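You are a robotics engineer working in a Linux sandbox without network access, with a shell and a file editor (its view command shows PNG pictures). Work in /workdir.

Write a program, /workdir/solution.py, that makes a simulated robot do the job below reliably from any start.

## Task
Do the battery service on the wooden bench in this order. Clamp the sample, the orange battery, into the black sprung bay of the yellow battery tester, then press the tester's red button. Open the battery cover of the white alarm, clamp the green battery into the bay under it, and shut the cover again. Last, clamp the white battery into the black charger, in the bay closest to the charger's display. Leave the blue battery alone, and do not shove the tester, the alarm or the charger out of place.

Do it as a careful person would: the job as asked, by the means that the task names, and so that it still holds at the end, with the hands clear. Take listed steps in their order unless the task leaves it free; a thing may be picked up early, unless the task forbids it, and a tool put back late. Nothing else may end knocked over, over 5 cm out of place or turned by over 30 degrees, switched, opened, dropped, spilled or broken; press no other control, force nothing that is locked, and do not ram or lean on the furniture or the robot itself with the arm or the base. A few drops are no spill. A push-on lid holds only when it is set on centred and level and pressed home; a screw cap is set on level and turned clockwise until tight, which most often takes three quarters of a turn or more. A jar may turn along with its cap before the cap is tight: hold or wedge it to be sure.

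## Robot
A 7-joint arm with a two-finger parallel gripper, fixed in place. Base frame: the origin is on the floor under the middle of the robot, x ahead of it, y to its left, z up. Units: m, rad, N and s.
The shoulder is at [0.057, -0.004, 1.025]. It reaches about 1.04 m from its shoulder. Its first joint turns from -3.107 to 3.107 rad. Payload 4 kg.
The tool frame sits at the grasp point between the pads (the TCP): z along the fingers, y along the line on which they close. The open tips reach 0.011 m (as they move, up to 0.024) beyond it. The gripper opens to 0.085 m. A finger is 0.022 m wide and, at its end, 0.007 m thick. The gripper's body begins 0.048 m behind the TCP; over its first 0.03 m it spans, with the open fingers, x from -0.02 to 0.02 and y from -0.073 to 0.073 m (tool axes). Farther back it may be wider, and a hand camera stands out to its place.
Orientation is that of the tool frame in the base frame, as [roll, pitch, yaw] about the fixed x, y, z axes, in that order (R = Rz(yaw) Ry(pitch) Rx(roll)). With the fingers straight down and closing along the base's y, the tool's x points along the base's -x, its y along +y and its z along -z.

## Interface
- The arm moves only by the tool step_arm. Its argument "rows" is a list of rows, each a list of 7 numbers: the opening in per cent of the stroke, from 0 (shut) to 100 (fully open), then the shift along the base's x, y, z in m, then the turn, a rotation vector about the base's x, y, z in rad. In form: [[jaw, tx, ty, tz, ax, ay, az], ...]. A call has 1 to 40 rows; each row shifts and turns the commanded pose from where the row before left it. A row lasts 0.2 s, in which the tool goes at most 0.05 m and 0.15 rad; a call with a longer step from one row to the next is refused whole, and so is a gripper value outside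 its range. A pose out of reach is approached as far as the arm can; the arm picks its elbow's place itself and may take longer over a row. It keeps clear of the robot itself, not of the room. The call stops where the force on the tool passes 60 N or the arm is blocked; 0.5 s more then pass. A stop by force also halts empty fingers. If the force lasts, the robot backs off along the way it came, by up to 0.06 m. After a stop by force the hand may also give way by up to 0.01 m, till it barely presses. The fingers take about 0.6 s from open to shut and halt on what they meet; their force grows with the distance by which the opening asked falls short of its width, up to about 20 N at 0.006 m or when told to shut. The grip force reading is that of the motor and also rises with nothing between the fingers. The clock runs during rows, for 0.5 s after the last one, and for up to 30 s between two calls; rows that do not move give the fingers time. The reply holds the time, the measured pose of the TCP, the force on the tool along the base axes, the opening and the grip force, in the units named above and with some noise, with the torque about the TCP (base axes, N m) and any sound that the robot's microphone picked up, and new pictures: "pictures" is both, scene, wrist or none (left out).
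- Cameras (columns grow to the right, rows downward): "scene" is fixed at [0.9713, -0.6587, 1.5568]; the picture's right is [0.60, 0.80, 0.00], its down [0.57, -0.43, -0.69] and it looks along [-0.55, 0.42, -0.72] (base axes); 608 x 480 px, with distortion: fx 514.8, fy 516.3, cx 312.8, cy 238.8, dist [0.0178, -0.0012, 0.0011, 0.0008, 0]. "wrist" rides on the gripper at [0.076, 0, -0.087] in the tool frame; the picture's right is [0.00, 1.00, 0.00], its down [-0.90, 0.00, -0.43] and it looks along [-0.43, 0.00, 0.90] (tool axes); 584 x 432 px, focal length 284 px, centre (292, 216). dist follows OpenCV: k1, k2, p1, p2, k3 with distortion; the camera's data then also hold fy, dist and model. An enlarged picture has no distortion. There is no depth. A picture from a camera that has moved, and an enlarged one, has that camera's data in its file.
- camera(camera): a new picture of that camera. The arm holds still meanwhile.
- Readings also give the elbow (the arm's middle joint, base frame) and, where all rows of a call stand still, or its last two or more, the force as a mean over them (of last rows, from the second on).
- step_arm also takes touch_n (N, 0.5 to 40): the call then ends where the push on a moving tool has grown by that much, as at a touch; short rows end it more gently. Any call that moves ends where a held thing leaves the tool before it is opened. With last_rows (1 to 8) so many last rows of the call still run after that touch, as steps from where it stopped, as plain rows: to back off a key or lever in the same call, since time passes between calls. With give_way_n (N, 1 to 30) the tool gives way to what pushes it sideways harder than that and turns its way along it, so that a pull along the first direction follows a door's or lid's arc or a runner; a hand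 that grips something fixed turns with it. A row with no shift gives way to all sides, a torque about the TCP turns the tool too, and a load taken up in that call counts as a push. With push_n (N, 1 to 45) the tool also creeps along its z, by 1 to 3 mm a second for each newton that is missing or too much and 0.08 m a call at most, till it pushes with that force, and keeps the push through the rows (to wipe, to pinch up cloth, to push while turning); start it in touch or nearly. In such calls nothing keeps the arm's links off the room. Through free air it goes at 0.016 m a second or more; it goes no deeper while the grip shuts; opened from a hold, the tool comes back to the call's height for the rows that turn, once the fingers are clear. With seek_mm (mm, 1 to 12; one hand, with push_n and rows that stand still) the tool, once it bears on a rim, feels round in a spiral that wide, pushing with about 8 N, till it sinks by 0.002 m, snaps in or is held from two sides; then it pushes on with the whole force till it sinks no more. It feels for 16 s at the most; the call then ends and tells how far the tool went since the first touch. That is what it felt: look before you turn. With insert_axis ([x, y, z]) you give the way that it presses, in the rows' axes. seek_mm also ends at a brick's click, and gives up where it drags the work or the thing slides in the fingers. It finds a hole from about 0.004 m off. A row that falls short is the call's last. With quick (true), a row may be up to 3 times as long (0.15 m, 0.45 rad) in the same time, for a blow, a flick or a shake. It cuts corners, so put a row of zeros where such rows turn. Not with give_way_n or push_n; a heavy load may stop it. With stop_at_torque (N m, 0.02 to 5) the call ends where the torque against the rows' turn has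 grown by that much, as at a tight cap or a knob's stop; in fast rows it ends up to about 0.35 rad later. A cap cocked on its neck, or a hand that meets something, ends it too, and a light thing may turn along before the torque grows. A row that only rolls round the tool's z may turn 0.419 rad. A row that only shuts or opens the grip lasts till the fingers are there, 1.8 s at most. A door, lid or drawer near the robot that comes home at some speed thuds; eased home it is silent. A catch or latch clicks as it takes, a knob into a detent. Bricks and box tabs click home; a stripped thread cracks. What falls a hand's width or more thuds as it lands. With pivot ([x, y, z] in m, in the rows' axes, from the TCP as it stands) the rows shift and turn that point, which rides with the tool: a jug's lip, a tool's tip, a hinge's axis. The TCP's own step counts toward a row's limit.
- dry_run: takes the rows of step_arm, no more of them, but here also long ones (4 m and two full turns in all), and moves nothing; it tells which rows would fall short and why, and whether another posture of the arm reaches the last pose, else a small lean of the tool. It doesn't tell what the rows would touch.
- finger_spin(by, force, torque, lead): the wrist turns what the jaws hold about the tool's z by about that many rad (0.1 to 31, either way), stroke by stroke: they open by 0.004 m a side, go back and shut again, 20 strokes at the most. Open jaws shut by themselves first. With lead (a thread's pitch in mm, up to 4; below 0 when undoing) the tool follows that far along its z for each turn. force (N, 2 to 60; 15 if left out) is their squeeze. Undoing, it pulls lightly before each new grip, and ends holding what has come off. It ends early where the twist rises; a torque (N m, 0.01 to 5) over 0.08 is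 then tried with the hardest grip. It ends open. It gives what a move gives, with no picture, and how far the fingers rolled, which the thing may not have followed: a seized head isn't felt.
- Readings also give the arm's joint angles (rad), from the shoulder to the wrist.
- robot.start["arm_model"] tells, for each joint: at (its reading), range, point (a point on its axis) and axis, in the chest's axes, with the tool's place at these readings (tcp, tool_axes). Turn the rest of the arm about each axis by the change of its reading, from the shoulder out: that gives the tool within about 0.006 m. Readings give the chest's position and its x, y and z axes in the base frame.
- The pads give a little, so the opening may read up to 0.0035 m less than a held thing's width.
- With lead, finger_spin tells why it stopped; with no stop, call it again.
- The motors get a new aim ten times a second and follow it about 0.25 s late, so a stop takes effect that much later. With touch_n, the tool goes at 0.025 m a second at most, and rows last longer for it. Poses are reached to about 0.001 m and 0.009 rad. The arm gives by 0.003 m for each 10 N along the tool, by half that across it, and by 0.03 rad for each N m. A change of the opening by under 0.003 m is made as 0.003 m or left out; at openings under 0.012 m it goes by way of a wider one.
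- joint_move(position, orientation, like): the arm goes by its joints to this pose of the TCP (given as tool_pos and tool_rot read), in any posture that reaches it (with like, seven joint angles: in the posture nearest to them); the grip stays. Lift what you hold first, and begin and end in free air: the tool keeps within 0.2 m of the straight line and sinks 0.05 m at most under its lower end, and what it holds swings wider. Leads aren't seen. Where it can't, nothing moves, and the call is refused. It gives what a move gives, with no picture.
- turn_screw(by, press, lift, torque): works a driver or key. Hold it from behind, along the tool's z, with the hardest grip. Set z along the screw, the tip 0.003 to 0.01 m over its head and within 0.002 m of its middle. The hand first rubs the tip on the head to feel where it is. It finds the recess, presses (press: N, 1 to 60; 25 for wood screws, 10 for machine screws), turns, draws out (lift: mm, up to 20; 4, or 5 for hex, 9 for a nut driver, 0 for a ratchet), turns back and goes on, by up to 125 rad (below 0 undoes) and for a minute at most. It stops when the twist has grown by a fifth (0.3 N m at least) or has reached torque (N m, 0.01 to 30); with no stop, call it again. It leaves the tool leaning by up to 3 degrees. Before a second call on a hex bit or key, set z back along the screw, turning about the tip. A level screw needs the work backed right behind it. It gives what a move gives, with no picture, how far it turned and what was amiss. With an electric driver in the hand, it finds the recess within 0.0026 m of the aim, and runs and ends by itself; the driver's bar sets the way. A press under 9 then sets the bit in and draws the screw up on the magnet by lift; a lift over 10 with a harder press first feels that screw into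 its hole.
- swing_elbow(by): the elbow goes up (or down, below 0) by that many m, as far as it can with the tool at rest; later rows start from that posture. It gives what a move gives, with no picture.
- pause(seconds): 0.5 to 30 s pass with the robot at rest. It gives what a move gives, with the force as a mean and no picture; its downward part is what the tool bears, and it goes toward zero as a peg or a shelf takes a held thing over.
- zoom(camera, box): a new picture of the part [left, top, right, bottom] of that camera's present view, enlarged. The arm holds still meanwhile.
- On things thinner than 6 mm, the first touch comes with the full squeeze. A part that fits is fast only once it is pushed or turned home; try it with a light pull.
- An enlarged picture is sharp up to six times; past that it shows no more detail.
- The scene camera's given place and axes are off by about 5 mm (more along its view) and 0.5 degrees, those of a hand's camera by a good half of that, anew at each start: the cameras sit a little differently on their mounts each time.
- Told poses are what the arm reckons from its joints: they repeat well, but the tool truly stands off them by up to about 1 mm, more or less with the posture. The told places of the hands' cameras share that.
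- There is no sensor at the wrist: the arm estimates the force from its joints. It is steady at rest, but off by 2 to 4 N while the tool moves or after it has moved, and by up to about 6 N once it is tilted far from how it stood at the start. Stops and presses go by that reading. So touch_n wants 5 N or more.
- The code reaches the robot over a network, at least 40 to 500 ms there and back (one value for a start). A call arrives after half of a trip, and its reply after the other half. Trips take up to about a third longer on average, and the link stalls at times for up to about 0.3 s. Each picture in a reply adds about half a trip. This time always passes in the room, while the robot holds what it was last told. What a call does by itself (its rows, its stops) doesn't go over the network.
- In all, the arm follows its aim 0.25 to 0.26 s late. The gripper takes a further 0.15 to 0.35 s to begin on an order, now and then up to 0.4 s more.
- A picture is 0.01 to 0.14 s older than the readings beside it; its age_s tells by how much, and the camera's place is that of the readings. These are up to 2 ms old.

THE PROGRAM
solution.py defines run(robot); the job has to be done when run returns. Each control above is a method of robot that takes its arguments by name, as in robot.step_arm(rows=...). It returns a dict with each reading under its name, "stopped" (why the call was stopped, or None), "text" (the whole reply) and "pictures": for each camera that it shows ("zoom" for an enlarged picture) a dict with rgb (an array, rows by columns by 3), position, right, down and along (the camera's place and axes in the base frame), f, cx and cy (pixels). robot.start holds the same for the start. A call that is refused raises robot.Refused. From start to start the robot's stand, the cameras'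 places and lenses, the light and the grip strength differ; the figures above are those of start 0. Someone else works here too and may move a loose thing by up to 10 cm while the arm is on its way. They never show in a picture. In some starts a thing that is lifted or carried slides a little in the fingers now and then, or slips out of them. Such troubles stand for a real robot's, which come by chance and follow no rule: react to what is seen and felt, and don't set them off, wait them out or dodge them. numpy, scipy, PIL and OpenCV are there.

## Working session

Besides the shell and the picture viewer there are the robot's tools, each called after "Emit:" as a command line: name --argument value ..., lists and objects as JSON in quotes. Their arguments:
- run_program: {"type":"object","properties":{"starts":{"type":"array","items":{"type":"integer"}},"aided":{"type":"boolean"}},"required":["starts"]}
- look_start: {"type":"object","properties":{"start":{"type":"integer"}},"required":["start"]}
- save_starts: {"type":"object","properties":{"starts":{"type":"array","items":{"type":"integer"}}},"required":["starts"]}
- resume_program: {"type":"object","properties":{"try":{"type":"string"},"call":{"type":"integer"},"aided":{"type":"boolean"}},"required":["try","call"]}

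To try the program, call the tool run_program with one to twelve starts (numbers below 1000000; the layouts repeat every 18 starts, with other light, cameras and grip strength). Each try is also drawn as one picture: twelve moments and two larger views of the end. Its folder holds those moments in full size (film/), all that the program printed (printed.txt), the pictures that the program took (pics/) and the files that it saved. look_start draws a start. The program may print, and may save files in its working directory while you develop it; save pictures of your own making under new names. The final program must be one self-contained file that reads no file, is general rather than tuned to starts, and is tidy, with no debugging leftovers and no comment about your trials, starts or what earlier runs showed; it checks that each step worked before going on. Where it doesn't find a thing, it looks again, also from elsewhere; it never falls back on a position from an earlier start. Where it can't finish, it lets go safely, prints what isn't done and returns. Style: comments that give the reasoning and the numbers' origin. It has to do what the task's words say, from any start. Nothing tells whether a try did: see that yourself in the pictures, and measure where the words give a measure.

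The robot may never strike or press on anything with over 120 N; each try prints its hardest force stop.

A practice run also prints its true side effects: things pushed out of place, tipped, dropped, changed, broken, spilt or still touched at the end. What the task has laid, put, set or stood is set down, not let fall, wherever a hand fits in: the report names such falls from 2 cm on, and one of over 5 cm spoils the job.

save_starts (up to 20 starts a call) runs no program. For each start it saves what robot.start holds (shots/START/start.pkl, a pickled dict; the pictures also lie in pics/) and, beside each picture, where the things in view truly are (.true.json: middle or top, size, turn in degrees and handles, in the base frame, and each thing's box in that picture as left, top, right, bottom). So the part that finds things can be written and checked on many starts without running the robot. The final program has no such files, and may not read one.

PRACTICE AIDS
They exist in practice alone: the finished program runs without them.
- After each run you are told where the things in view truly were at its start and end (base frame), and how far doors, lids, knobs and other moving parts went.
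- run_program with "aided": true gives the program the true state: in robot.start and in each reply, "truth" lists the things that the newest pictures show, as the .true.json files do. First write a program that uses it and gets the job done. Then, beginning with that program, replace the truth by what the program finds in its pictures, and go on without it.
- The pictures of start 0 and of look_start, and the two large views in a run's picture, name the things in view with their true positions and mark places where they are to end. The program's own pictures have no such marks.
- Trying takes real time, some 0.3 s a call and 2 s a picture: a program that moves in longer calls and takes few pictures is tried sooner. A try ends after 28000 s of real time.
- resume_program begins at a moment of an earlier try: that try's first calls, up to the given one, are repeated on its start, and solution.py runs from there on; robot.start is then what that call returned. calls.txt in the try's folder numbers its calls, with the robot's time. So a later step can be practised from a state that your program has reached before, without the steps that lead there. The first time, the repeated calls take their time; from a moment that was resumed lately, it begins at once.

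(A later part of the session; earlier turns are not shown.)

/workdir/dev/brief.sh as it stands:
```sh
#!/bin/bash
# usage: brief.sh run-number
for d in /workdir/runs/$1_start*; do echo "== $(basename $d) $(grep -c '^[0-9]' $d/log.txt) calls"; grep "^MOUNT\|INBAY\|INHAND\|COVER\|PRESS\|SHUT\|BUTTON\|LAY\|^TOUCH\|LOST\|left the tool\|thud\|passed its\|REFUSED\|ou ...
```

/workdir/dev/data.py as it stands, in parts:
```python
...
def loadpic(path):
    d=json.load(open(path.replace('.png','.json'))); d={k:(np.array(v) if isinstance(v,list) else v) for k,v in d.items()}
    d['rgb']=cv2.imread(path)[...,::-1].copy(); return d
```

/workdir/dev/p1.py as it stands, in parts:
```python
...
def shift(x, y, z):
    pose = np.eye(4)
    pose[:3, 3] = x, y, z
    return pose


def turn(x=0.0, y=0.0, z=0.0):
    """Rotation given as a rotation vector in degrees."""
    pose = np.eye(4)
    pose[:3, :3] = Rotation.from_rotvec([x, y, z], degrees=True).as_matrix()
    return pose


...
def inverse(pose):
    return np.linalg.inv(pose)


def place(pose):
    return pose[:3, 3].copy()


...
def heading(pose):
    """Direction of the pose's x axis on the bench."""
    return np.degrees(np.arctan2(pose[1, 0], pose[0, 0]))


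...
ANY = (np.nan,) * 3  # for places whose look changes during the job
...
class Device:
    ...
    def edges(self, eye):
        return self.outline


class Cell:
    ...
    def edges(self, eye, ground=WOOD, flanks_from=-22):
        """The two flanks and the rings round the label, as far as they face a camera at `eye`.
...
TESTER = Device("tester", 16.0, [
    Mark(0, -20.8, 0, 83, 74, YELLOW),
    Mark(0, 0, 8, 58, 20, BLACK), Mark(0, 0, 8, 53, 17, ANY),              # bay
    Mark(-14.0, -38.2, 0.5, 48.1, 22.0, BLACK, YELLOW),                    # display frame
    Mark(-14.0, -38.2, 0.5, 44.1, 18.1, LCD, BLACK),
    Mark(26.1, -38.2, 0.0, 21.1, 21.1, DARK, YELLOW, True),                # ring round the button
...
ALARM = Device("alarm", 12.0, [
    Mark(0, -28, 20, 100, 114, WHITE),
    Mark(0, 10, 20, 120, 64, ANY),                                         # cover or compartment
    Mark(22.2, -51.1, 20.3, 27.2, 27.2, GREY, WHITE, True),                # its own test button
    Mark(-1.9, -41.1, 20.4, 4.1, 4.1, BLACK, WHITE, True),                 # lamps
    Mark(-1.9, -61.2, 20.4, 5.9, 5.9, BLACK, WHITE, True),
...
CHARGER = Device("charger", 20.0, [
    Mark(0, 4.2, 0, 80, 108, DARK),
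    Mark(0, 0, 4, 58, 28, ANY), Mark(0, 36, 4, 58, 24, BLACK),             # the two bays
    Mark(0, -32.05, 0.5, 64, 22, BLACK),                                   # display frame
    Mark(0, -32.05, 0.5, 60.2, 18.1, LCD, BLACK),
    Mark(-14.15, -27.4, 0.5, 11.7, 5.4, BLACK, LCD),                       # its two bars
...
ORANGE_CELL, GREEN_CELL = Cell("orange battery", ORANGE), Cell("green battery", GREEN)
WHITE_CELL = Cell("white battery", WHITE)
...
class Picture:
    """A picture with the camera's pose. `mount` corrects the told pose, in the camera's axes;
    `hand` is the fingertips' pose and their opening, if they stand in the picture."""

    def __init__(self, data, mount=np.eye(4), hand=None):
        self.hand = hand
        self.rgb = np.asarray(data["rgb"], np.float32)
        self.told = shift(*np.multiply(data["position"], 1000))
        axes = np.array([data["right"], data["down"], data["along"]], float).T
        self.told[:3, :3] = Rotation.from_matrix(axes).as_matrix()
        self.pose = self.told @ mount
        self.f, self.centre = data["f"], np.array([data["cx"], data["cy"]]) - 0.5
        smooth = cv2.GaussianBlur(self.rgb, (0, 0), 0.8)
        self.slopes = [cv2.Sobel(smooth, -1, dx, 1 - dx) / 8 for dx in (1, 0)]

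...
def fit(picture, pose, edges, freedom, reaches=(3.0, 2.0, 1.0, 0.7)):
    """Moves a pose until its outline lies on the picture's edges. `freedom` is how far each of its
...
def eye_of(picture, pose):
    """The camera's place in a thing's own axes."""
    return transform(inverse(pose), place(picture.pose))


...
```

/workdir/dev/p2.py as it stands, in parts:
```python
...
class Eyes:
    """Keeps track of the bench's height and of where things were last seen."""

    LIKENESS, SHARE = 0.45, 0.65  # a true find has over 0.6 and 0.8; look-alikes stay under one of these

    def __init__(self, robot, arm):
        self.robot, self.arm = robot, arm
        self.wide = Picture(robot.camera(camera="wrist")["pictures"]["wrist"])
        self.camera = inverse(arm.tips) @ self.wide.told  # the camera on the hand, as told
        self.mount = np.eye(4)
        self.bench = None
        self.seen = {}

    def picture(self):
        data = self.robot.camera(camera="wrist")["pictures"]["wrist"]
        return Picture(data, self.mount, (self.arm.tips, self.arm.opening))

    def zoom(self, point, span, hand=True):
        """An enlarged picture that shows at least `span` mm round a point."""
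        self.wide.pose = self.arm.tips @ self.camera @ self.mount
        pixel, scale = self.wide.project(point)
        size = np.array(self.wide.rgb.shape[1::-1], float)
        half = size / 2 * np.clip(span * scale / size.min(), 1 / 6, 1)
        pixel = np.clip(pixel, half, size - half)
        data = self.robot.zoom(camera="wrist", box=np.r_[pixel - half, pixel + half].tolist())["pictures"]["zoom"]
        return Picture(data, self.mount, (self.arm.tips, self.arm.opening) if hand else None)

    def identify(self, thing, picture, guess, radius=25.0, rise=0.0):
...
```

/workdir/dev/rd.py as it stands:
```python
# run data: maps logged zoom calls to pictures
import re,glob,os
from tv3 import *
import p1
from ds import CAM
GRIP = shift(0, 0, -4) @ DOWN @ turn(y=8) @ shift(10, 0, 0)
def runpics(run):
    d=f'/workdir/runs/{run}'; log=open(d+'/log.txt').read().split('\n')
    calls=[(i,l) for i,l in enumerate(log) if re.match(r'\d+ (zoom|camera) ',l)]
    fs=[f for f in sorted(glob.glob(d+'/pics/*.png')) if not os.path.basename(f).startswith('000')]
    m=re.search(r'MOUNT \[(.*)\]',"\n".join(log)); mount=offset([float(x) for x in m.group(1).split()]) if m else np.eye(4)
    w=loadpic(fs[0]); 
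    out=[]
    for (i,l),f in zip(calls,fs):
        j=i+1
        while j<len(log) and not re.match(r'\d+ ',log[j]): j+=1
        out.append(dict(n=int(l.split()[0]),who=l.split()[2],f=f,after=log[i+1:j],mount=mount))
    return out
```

```bash
cd /workdir/dev && ./brief.sh 014 | cut -c1-900 | head -40; grep -h "click\|left the tool" /workdir/runs/014_start4/log.txt | cut -c1-330 | head
```

```text
== 014_start0 219 calls
MOUNT [ 0.932 -1.075 -2.016 0.136 -0.114 -0.058] 849.4745485301293
TOUCH -1.6;INHAND 0.1 0.67 truth [1.1, 0.3, 0.6], 135.0, 90;INHAND 1.3 0.55 truth [1. , 0.1, 1.1], -44.0, 97; LAY tilt 13 off [-0.2 -0.4 -0.2];INBAY [ 0. -0.7] 1.8 1.0 True truth [ 0.7, -0.7, 12. ], -45.0, 101; PRESS -9 18 [-0.1 -0.2 3.7]; PRESS -9 30 [ 0.3 0.6 -1.6]; PRESS 9 18 [ 1.8 0.2 -1.5];INBAY [ 0.1 -0.7] 0.9 0.95 True truth [ 0.7, -0.7, 7. ], -46.0, 90
BUTTON True [ 0.5 0.1 -2.1];COVER -1 truth -0.0;COVER 46 truth 48.5;COVER 103 truth 104.3
TOUCH -1.7;INHAND 0.2 0.73 truth [0.1, 0.1, 1.3], -45.0, 90;INHAND -1.1 0.63 truth [0.2, 0.3, 1.2], 134.0, 98; LAY tilt 13 off [ 0.3 -0.1 0.1];INBAY [ 0.1 -0.3] 0.6 0.95 True truth [ 0., 0., 13.], 134.0, 102; PRESS -9 18 [-0.7 0.9 -1.5]; PRESS 9 18 [-0. 0.7 -1.5];INBAY [-0.1 -1.7] 0.3 0.83 True truth [0. , 1.4, 7. ], 134.0, 90;COVER 103 truth 104.5;COVER 11 truth 12.8; SHUT 18 True [ 0.3 0.3 -0.3];COVER -1 truth -0.0
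TOUCH -1.8;INHAND 0.6 0.58 truth [ 1.4, -0.1, -0.4], 135.0, 90;INHAND 1.0 0.71 truth [ 1.4, -0. , 0.1], 135.0, 103; LAY tilt 18 off [-0.1 -0.1 -0.2];INBAY [-0.1 0.4] -1.6 0.97 True truth [ 0.7, 0.7, 12. ], 131.0, 102; PRESS -9 18 [-1.1 1.9 -1.4]; PRESS 9 18 [-1.5 1.7 -1.5];INBAY [0.2 0.9] -1.4 0.95 True truth [0.7, 0.7, 7. ], 134.0, 90;
== 014_start2 224 calls
MOUNT [-3.27 -1.486 -3.95 0.081 0.105 -0.035] 849.3912083960653
TOUCH -1.5;INHAND 0.7 0.61 truth [1.8, 0.9, 0.2], 135.0, 90;INHAND 1.6 0.67 truth [0.9, 0.2, 0.8], -45.0, 99; LAY tilt 13 off [-0.6 0.4 -0.4];INBAY [ 0.1 -0.7] -2.3 0.81 True truth [ 0. , -1.4, 12. ], -45.0, 102; PRESS -9 18 [-0.6 -0.3 -1.3]; PRESS 9 18 [-0.1 -0.2 -1.4];INBAY [ 0.1 -1.4] 0.7 0.94 True truth [ 1.4, -1.4, 7. ], -46.0, 90
BUTTON True [-0.1 -0.4 -1.8];COVER -1 truth -0.0;COVER 43 truth 46.2;COVER 103 truth 105.0
TOUCH -1.3;INHAND 0.4 0.55 truth [ 0.7, -0. , -0.1], -45.0, 90;INHAND -0.5 0.73 truth [ 0.5, -0.2, -0.1], 135.0, 98; LAY tilt 13 off [ 0.3 -0.1 -0.2];INBAY [-0.1 0.2] 0.9 0.97 True truth [ 0., 0., 12.], 134.0, 102; PRESS -9 18 [-0.8 1.4 -1.1]; PRESS 9 18 [ 0.8 0.6 -1.2];INBAY [0.1 0.7] -0.6 0.97 True truth [0.7, 0.7, 7. ], 134.0, 90;COVER 103 truth 105.0;COVER 11 truth 13.2; SHUT 18 True [0.7 0.6 0. ];COVER -1 truth -0.0
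TOUCH -1.7;INHAND 3.1 0.63 truth [4.4, 0.1, 0. ], 135.0, 90;INHAND 4.1 0.61 truth [ 4.4, -0.5, 0.7], 135.0, 101; LAY tilt 13 off [ 0.7 -0.9 0.3];INBAY [0.2 1.5] -1.0 0.95 True truth [ 0. , 1.4, 12. ], 133.0, 103; PRESS -9 18 [-1.6 0.6 -0.8]; PRESS 9 18 [ 0.2 0.4 -1. ];INBAY [0.2 1.2] -0.1 0.98 True truth [0. , 1.4, 7. ], 135.0, 90;
== 014_start4 224 calls
MOUNT [-2.983 -0.619 -0.95 -0.132 -0.001 0.002] 848.9898309705002
TOUCH -1.2;INHAND 1.3 0.92 truth [ 2.2, -0.1, 0.7], 135.0, 90;INHAND 3.8 0.71 truth [2.5, 0.1, 0.4], -45.0, 98; LAY tilt 13 off [0.5 0.6 0.3];INBAY [ 0. -0.3] 1.4 0.99 True truth [ 1.4, 0. , 12. ], -45.0, 102; PRESS -9 18 [ 0. 0.1 -4.7];72 press_in<fit_cell t158 [456.1 -27.1 888.3] F [-0.4 -1.2 -1.7] w6.2 q [-1. 1.9 1. 0.3] e1.38 stopped in row 1: the held thing left the tool; the com;73 settle<press_in t159 [456.2 -27.3 884.9] F [-0.6 1.6 0.1] w6.2 q [-1. 1.9 1. 0.3] e1.38 stopped in row 1: the held thing left the tool; the command; PRESS 9 18 [ 0.6 0.3 -0.7];INBAY [ 0. -0.3] 0.5 0.95 True truth [ 0.7, -0.7, 7. ], -45.0, 90
BUTTON True [-0. 0.4 -1.5];COVER -1 truth -0.0;COVER 46 truth 48.1;COVER 100 truth 104.9
TOUCH -1.2;INHAND 0.2 0.98 truth [-1.1, -0.3, -0.1], -45.0, 90;INHAND -2.5 0.94 truth [-0.9, 0.1, 0.4], 135.0, 98; LAY tilt 13 off [-0.7 0.6 0.2];INBAY [ 0.1 -0.2] -0.1 0.97 True truth [ 0.7, -0.7, 13. ], 134.0, 102; PRESS -9 18 [-0.7 0.8 -1. ]; PRESS 9 18 [ 0.1 0.5 -0.9];INBAY [-0. 0.2] -0.7 0.97 True truth [ 0.7, -0.7, 7. ], 134.0, 90;COVER 100 truth 105.0;COVER 10 truth 12.2; SHUT 18 True [ 0.2 -0.6 0.2];COVER -1 truth -0.0
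TOUCH -1.2;INHAND 0.2 0.92 truth [ 1.4, 0.4, -0.1], 135.0, 90;INHAND 0.0 0.89 truth [ 1.4, -0.7, 0.4], 135.0, 99; LAY tilt 13 off [-0.1 -0.1 0.3];INBAY [ 0.2 -0.4] -0.3 0.97 True truth [ 0.7, -0.7, 12. ], 135.0, 103; PRESS -9 18 [-1. 0.7 -0.7]; PRESS 9 18 [-0.6 0.3 -1. ];INBAY [0.2 0.1] -0.8 0.97 True truth [0.7, 0.7, 7. ], 135.0, 90;
== 014_start7 226 calls
MOUNT [-1.998 1.728 2.666 -0.143 0.225 -0.044] 852.1616024550166
TOUCH -2.9;INHAND -0.0 0.76 truth [ 0.6, -1.5, -1.7], 135.0, 90;INHAND -1.8 0.67 truth [-1. , -0.3, -1.5], -45.0, 98; LAY tilt 13 off [ 0.3 -0.2 0.4];INBAY [-0.1 0.6] 0.8 0.99 True truth [-0. , 1.4, 12. ], -45.0, 101; PRESS -9 18 [ 0.3 0.8 -2.9]; PRESS 9 18 [ 0.7 0.6 -2.8];INBAY [-0.2 0.8] 0.5 0.92 True truth [0.7, 0.7, 7. ], -46.0, 90
BUTTON True [ 0. -0.2 -2.9];COVER -1 truth -0.0;COVER 45 truth 47.6;COVER 100 truth 104.9
TOUCH -3.0;INHAND -0.8 0.63 truth [ 0. , 0.5, -0.5], -45.0, 90;INHAND 0.7 0.8 truth [ 0.9, -1.1, -2.1], 135.0, 98; LAY tilt 13 off [ 0.8 -0.3 0.4];INBAY [0.1 0.1] 0.7 0.95 True truth [ 0.7, 0.7, 12. ], 135.0, 103; PRESS -9 18 [-1.5 0.7 -1.7]; PRESS 9 18 [ 0.3 0.4 -1.5];INBAY [0.1 1. ] -0.3 0.97 True truth [-0. , 1.4, 7. ], 134.0, 90;COVER 100 truth 105.0;COVER 12 truth 13.6; SHUT 18 True [ 0.1 -0.5 -0.7];COVER -1 truth -0.0
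TOUCH -3.1;INHAND -0.2 0.95 truth [ 0.4, -1.6, -1.4], 135.0, 90;INHAND -0.6 0.74 truth [ 0. , -1.6, -2.8], 135.0, 99; LAY tilt 13 off [0.3 0.1 0.4];INBAY [0.5 0.4] -0.0 0.89 True truth [-0., 0., 13.], 135.0, 101; PRESS -9 18 [-0.8 0.9 -1.1]; PRESS 9 18 [ 0.4 0.5 -1.2];INBAY [0.3 0.8] -0.2 0.82 True truth [-0., 0., 7.], 136.0, 90;
72 press_in<fit_cell t158 [456.1 -27.1 888.3] F [-0.4 -1.2 -1.7] w6.2 q [-1.   1.9  1.   0.3] e1.38 stopped in row 1: the held thing left the tool; the commanded pose is now the measured one
73 settle<press_in t159 [456.2 -27.3 884.9] F [-0.6  1.6  0.1] w6.2 q [-1.   1.9  1.   0.3] e1.38 stopped in row 1: the held thing left the tool; the commanded pose is now the measured one
89 rise<press_button t178 [506.4 -29.2 867.5] F [ 1.2 -0.4  1.3] w0.0 q [-0.9  1.7  1.1  0.3] e1.35 heard: click | stopped in row 13: the force on the tool changed by as much as was asked; the commanded pose now lies on the row's line, as far along as the tool got
173 rise<shut_cover t299 [ 339.8 -473.1  892.2] F [-1.2  2.9  1.1] w0.0 q [-0.1  1.3  1.2  0.2] e1.35 heard: click | stopped in row 26: the force on the tool changed by as much as was asked; the commanded pose now lies on the row's line, as far along as the tool got
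```

```bash
cd /workdir/dev && cp p3.py p3_old.py && cp p2.py p2_old.py && python - <<'EOF'
import re
s=open('p2.py').read()
s=s.replace('''    def picture(self):
        data = self.robot.camera(camera="wrist")["pictures"]["wrist"]
        return Picture(data, self.mount, (self.arm.tips, self.arm.opening))
''','''    def develop(self, data, hand=True):
        """The arm creeps on a little after its last reading, so the picture's pose replaces that."""
        picture = Picture(data, self.mount)
        self.arm.tips = picture.told @ inverse(self.camera)
        if hand:
            picture.hand = self.arm.tips, self.arm.opening
        return picture

    def picture(self):
        return self.develop(self.robot.camera(camera="wrist")["pictures"]["wrist"])
''')
s=s.replace('''        data = self.robot.zoom(camera="wrist", box=np.r_[pixel - half, pixel + half].tolist())["pictures"]["zoom"]
        return Picture(data, self.mount, (self.arm.tips, self.arm.opening) if hand else None)
''','''        reply = self.robot.zoom(camera="wrist", box=np.r_[pixel - half, pixel + half].tolist())
        return self.develop(reply["pictures"]["zoom"], hand)
''')
s=s.replace("LIKENESS, SHARE = 0.45, 0.65  # a true find has over 0.6 and 0.8; look-alikes stay under one of these",
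"LIKENESS, SHARE = 0.45, 0.65  # of the template and the outline; look-alikes stay under one of these")
open('p2.py','w').write(s)
s=open('p1.py').read()
s=s.replace('''    """A picture with the camera's pose. `mount` corrects the told pose, in the camera's axes;
    `hand` is the fingertips' pose and their opening, if they stand in the picture."""

    def __init__(self, data, mount=np.eye(4), hand=None):
        self.hand = hand
''','''    """A picture with the camera's pose. `mount` corrects the told pose, in the camera's axes."""

    def __init__(self, data, mount=np.eye(4)):
        self.hand = None  # the fingertips' pose and their opening, where they hide part of the view
''')
open('p1.py','w').write(s)
EOF
grep -n "Picture(" *.py | head -20
python - <<'EOF'
import json,glob
fs=sorted(glob.glob('/workdir/runs/014_start4/pics/*.json'))
for f in fs[:6]: print(f.split('/')[-1], open(f).read()[:400].replace('\n',''))
EOF
```

```text
ds.py:13:    P=Picture(loadpic(f)); 
p2.py:124:        self.wide = Picture(robot.camera(camera="wrist")["pictures"]["wrist"])
p2.py:132:        picture = Picture(data, self.mount)
p2_old.py:124:        self.wide = Picture(robot.camera(camera="wrist")["pictures"]["wrist"])
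p2_old.py:132:        return Picture(data, self.mount, (self.arm.tips, self.arm.opening))
p2_old.py:142:        return Picture(data, self.mount, (self.arm.tips, self.arm.opening) if hand else None)
tv1.py:12:    T=bytag(load(s)); pic=Picture(T['over']['pic']); line=f'{s:2d}'
tv11.py:6:cam=inverse(tool@shift(0,0,24.5))@Picture(d['pictures']['wrist']).told; print(six(cam))
tv11.py:9:    P=Picture(loadpic(r['f']),M); g=P.told@inverse(cam)@GRIP; ed=c.edges(eye_of(P,g),True,6)
tv13.py:11:        P0=Picture(loadpic(A[i-1]['f']),Mm); b=shift(*v[:3])@turn(z=v[3]); bay,q=fit(P0,b,dev.edges(0),(3,3,0 if run[-1]=='0' or 1 else 3,0,0,3))
tv13.py:12:        P=Picture(loadpic(r['f']),Mm); s=''
tv2.py:4:def pic(e,m=np.eye(4),hand=True): return Picture(e['pic'],m,(tips(e),e['w']*1000) if hand else None)
000_scene.json {"position": [0.9332, -0.3702, 1.6112], "right": [0.2073, 0.9783, 0.0], "down": [0.7445, -0.1578, -0.6487], "along": [-0.6346, 0.1345, -0.7611], "f": 509.9, "cx": 312.8, "cy": 238.8, "fy": 511.4, "dist": [0.0178, -0.0012, 0.0011, 0.0008, 0], "model": "radial", "age_s": 0.068}
000_wrist.json {"position": [0.3829, -0.0369, 1.208], "right": [0.0002, 1.0, 0.0012], "down": [0.9024, -0.0006, 0.4309], "along": [0.4309, 0.0011, -0.9024], "f": 284.2, "cx": 292.0, "cy": 216.0, "age_s": 0.085}
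001_wrist.json {"position": [0.3829, -0.0369, 1.208], "right": [-0.0001, 1.0, 0.001], "down": [0.9026, -0.0003, 0.4306], "along": [0.4307, 0.001, -0.9026], "f": 284.2, "cx": 292.0, "cy": 216.0, "age_s": 0.079}
005_wrist.json {"position": [0.4665, -0.003, 1.2778], "right": [0.0014, -1.0, -0.0004], "down": [-1.0, -0.0014, 0.0038], "along": [-0.0038, 0.0004, -1.0], "f": 284.2, "cx": 292.0, "cy": 216.0, "age_s": 0.09}
006_zoom.json {"position": [0.4667, -0.003, 1.2776], "right": [0.0014, -1.0, -0.0004], "down": [-1.0, -0.0014, 0.0049], "along": [-0.0049, 0.0003, -1.0], "f": 1060.4, "cx": 174.6, "cy": 213.2, "age_s": 0.081}
009_zoom.json {"position": [0.4246, -0.0491, 1.0485], "right": [-0.093, -0.9956, -0.007], "down": [-0.9947, 0.0925, 0.0457], "along": [-0.0448, 0.0113, -0.9989], "f": 577.0, "cx": 294.8, "cy": 370.6, "age_s": 0.081}
```

```bash
cd /workdir/dev && cat tv13.py; cat tv3.py | head -30
```

```text
from rd import *
LAID = shift(0.5, 0, 12.8) @ turn(y=11); SEATED=shift(0.5,0,7.2)
for run,M in (('013_start0',offset([0.9,-1,-1.9,.1,-.1,-.1])),):
  for run in ('013_start0','013_start1'):
    A=runpics(run)
    for i,r in enumerate(A):
        if not r['who'].startswith('zoom<in_bay'): continue
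        k=sum(a['who'].startswith('zoom<in_bay') for a in A[:i])//2; cell=[ORANGE_CELL,GREEN_CELL,WHITE_CELL][k]; dev=[TESTER,ALARM,CHARGER][k]
        l=[x for x in A[i-1]['after'] if ' fit ' in x][-1]; v=[float(x) for x in re.findall(r'-?\d+\.?\d*',l)]
        Mm=M if run[-1]=='0' else np.eye(4)
        P0=Picture(loadpic(A[i-1]['f']),Mm); b=shift(*v[:3])@turn(z=v[3]); bay,q=fit(P0,b,dev.edges(0),(3,3,0 if run[-1]=='0' or 1 else 3,0,0,3))
        P=Picture(loadpic(r['f']),Mm); s=''
        for h in (LAID,SEATED):
            F=[fit(P,bay@shift(dx,0,0)@h,cell.edges(eye_of(P,bay@h),SHADE),(2,2,0,0,0,3),(2,1.2,.7)) for dx in (0,-3)]
            p,q=max(F,key=lambda a:a[1]); e=inverse(bay)@p; s+=f' {place(e)[:2].round(1)} {heading(e):.1f} q{q:.2f} |'
        print(s, [x for x in r['after'] if 'INBAY' in x][0].split('truth')[1].replace('array',''))
from tv2 import *
def overlay(P,pose,ed,reach=1.0,k=2):
    im=cv2.resize(np.clip(P.rgb,0,255).astype(np.uint8),None,fx=k,fy=k,interpolation=cv2.INTER_CUBIC)
    px=P.project(transform(pose,ed.points))[0]; t,n,f=nearest_edges(P,pose,ed,reach)
    for a,b,o in zip(px,t,f):
        cv2.circle(im,tuple(np.round((a+0.5)*k*16-8).astype(int)),24,(0,255,255),-1,cv2.LINE_AA,4)
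        if o: cv2.circle(im,tuple(np.round((b+0.5)*k*16-8).astype(int)),16,(255,0,0),-1,cv2.LINE_AA,4)
    return im
if __name__=='__main__':
  C={}
  for s in STARTS:
    T=bytag(load(s)); m,p=calib(T,['over_tester','tester0','tester1','tester2','tester3']); C[s]=m; m2,_=calib(T,['tester0','tester1','tester2','tester3'])
    print(s,six(m),six(m2),p-transform(truth(T['over'],'tester'),TESTER.middle))
  pickle.dump(C,open('cal.pkl','wb'))
  T=bytag(load(3)); m=C[3]; out=[]
  for k in ('orange','green','white'):
    e=T[k+'_near']; P=pic(e,m,False); t=truth(e,k); b,q=fit(P,t,TH[k].edges(eye_of(P,t)),(3,3,0,0,0,4)); print(err(b,t),q)
    out.append(overlay(P,b,TH[k].edges(eye_of(P,b)))[200:700,200:1000])
  o2=[]
  for k in ('orange','green','white'):
    e=T[k+'_lift']; P=pic(e,m,False); g=tips(e)@shift(0,0,-4)@DOWN; b,q=fit(P,g,TH[k].edges(eye_of(P,g),True),(3,3,0,0,0,0)); print(six(inverse(g)@b),q)
    o2.append(overlay(P,b,TH[k].edges(eye_of(P,b),True))[100:850,400:800])
  save('/tmp/a.png',np.hstack([cv2.resize(np.vstack(out),(400,750),interpolation=cv2.INTER_AREA)]+o2))
  # true colours
  for k,th in TH.items():
    acc=[]
    for s in STARTS:
        T=bytag(load(s)); e=T['over_'+k] if k!='charger' else T['charger0']; P=pic(e,C[s],False); t=truth(e,k); t,q=fit(P,t,th.edges(eye_of(P,t)),(3,3,0,0,0,4))
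        b=th.marks[0]; x,y=np.meshgrid(np.arange(-b.width/2-7,b.width/2+7,0.5)+b.x,np.arange(-b.depth/2-7,b.depth/2+7,0.5)+b.y)
        c=P.colours(transform(t,np.stack([x,y,0*x+b.z],-1))); lab=np.full(x.shape,-1)
```

```bash
cd /workdir/dev && cat > tv20.py <<'EOF'
from rd import *
LAID = shift(0, 0, 12.8) @ turn(y=11); SEATED=shift(0,0,7.2)
for run in ('014_start0','014_start2','014_start4','014_start7'):
    A=runpics(run); k=0
    for i,r in enumerate(A):
        if not r['who'].startswith('zoom<in_bay'): continue
        cell=[ORANGE_CELL,GREEN_CELL,WHITE_CELL][k//2]; dev=[TESTER,ALARM,CHARGER][k//2]; k+=1
        l=[x for x in A[i-1]['after'] if ' fit ' in x][-1]; v=[float(x) for x in re.findall(r'-?\d+\.?\d*',l)]
        bay=shift(*v[:3])@turn(z=v[3]); P=Picture(loadpic(r['f']),r['mount']); s=f'{run[-1]} {dev.name:8s}'+('laid  ' if k%2 else 'seated')
        for h in (LAID,SEATED):
            F=[fit(P,bay@shift(dx,0,0)@h,cell.edges(eye_of(P,bay@h),ANY),(2,2,0,0,0,3),(2,1.2,.7)) for dx in (0,-3)]
            p,q=max(F,key=lambda a:a[1]); e=inverse(bay)@p; s+=f' {place(e)[:2].round(1)} {heading(e):.1f} q{q:.2f} |'
        print(s)
EOF
python tv20.py
```

```text
0 tester  laid   [ 0.  -0.7] 1.8 q1.00 | [ 0.7 -0.1] 0.8 q0.70 |
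0 tester  seated [-0.6 -0.3] -1.5 q0.47 | [ 0.  -0.7] 0.9 q0.95 |
0 alarm   laid   [ 0.1 -0.2] 0.6 q0.95 | [0.8 0.5] -0.4 q0.68 |
0 alarm   seated [-0.5 -0.2] 0.8 q0.83 | [-0.1 -1.7] 0.3 q0.83 |
0 charger laid   [-0.1  0.4] -1.6 q0.97 | [-3.4 -1.1] 0.2 q0.65 |
0 charger seated [-0.2 -1.2] 2.4 q0.80 | [0.2 0.9] -1.3 q0.95 |
2 tester  laid   [ 0.1 -0.7] -2.3 q0.83 | [ 0.7 -1.4] 0.7 q0.70 |
2 tester  seated [-0.4  1.2] -0.5 q0.58 | [ 0.1 -1.4] 0.7 q0.94 |
2 alarm   laid   [-0.1  0.2] 0.8 q0.99 | [0.6 0.7] 0.1 q0.73 |
2 alarm   seated [-0.3  0.1] 0.6 q0.97 | [0.1 0.7] -0.6 q0.97 |
2 charger laid   [0.2 1.5] -1.0 q0.95 | [-2.8 -0. ] 5.1 q0.42 |
2 charger seated [-0.3  0.2] 1.6 q0.86 | [0.2 1.2] -0.1 q0.98 |
4 tester  laid   [ 0.  -0.3] 1.4 q0.99 | [0.6 0. ] 0.7 q0.65 |
4 tester  seated [-0.3 -1. ] 1.8 q0.83 | [ 0.1 -0.3] 0.5 q0.95 |
4 alarm   laid   [ 0.1 -0.3] -0.1 q0.96 | [0.9 0.2] -1.0 q0.69 |
4 alarm   seated [-0.4 -0.4] 0.1 q0.96 | [-0.   0.3] -0.7 q0.95 |
4 charger laid   [ 0.2 -0.4] -0.3 q0.97 | [ 0.9 -0.4] -0.5 q0.68 |
4 charger seated [ 0.8 -0.1] -0.3 q0.94 | [0.2 0.2] -0.8 q0.97 |
7 tester  laid   [-0.1  0.6] 0.8 q0.99 | [0.6 1. ] 0.1 q0.66 |
7 tester  seated [-0.4  0. ] 1.7 q0.87 | [-0.2  0.7] 0.5 q0.92 |
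7 alarm   laid   [0.1 0.1] 0.7 q0.95 | [0.8 0.8] -0.2 q0.71 |
7 alarm   seated [-0.5  0.1] 0.9 q0.97 | [0.1 1. ] -0.3 q0.97 |
7 charger laid   [0.5 0.4] 0.0 q0.92 | [-2.6  0.5] -0.3 q0.79 |
7 charger seated [0.3 0.5] 0.4 q0.92 | [0.3 0.8] -0.2 q0.83 |
```

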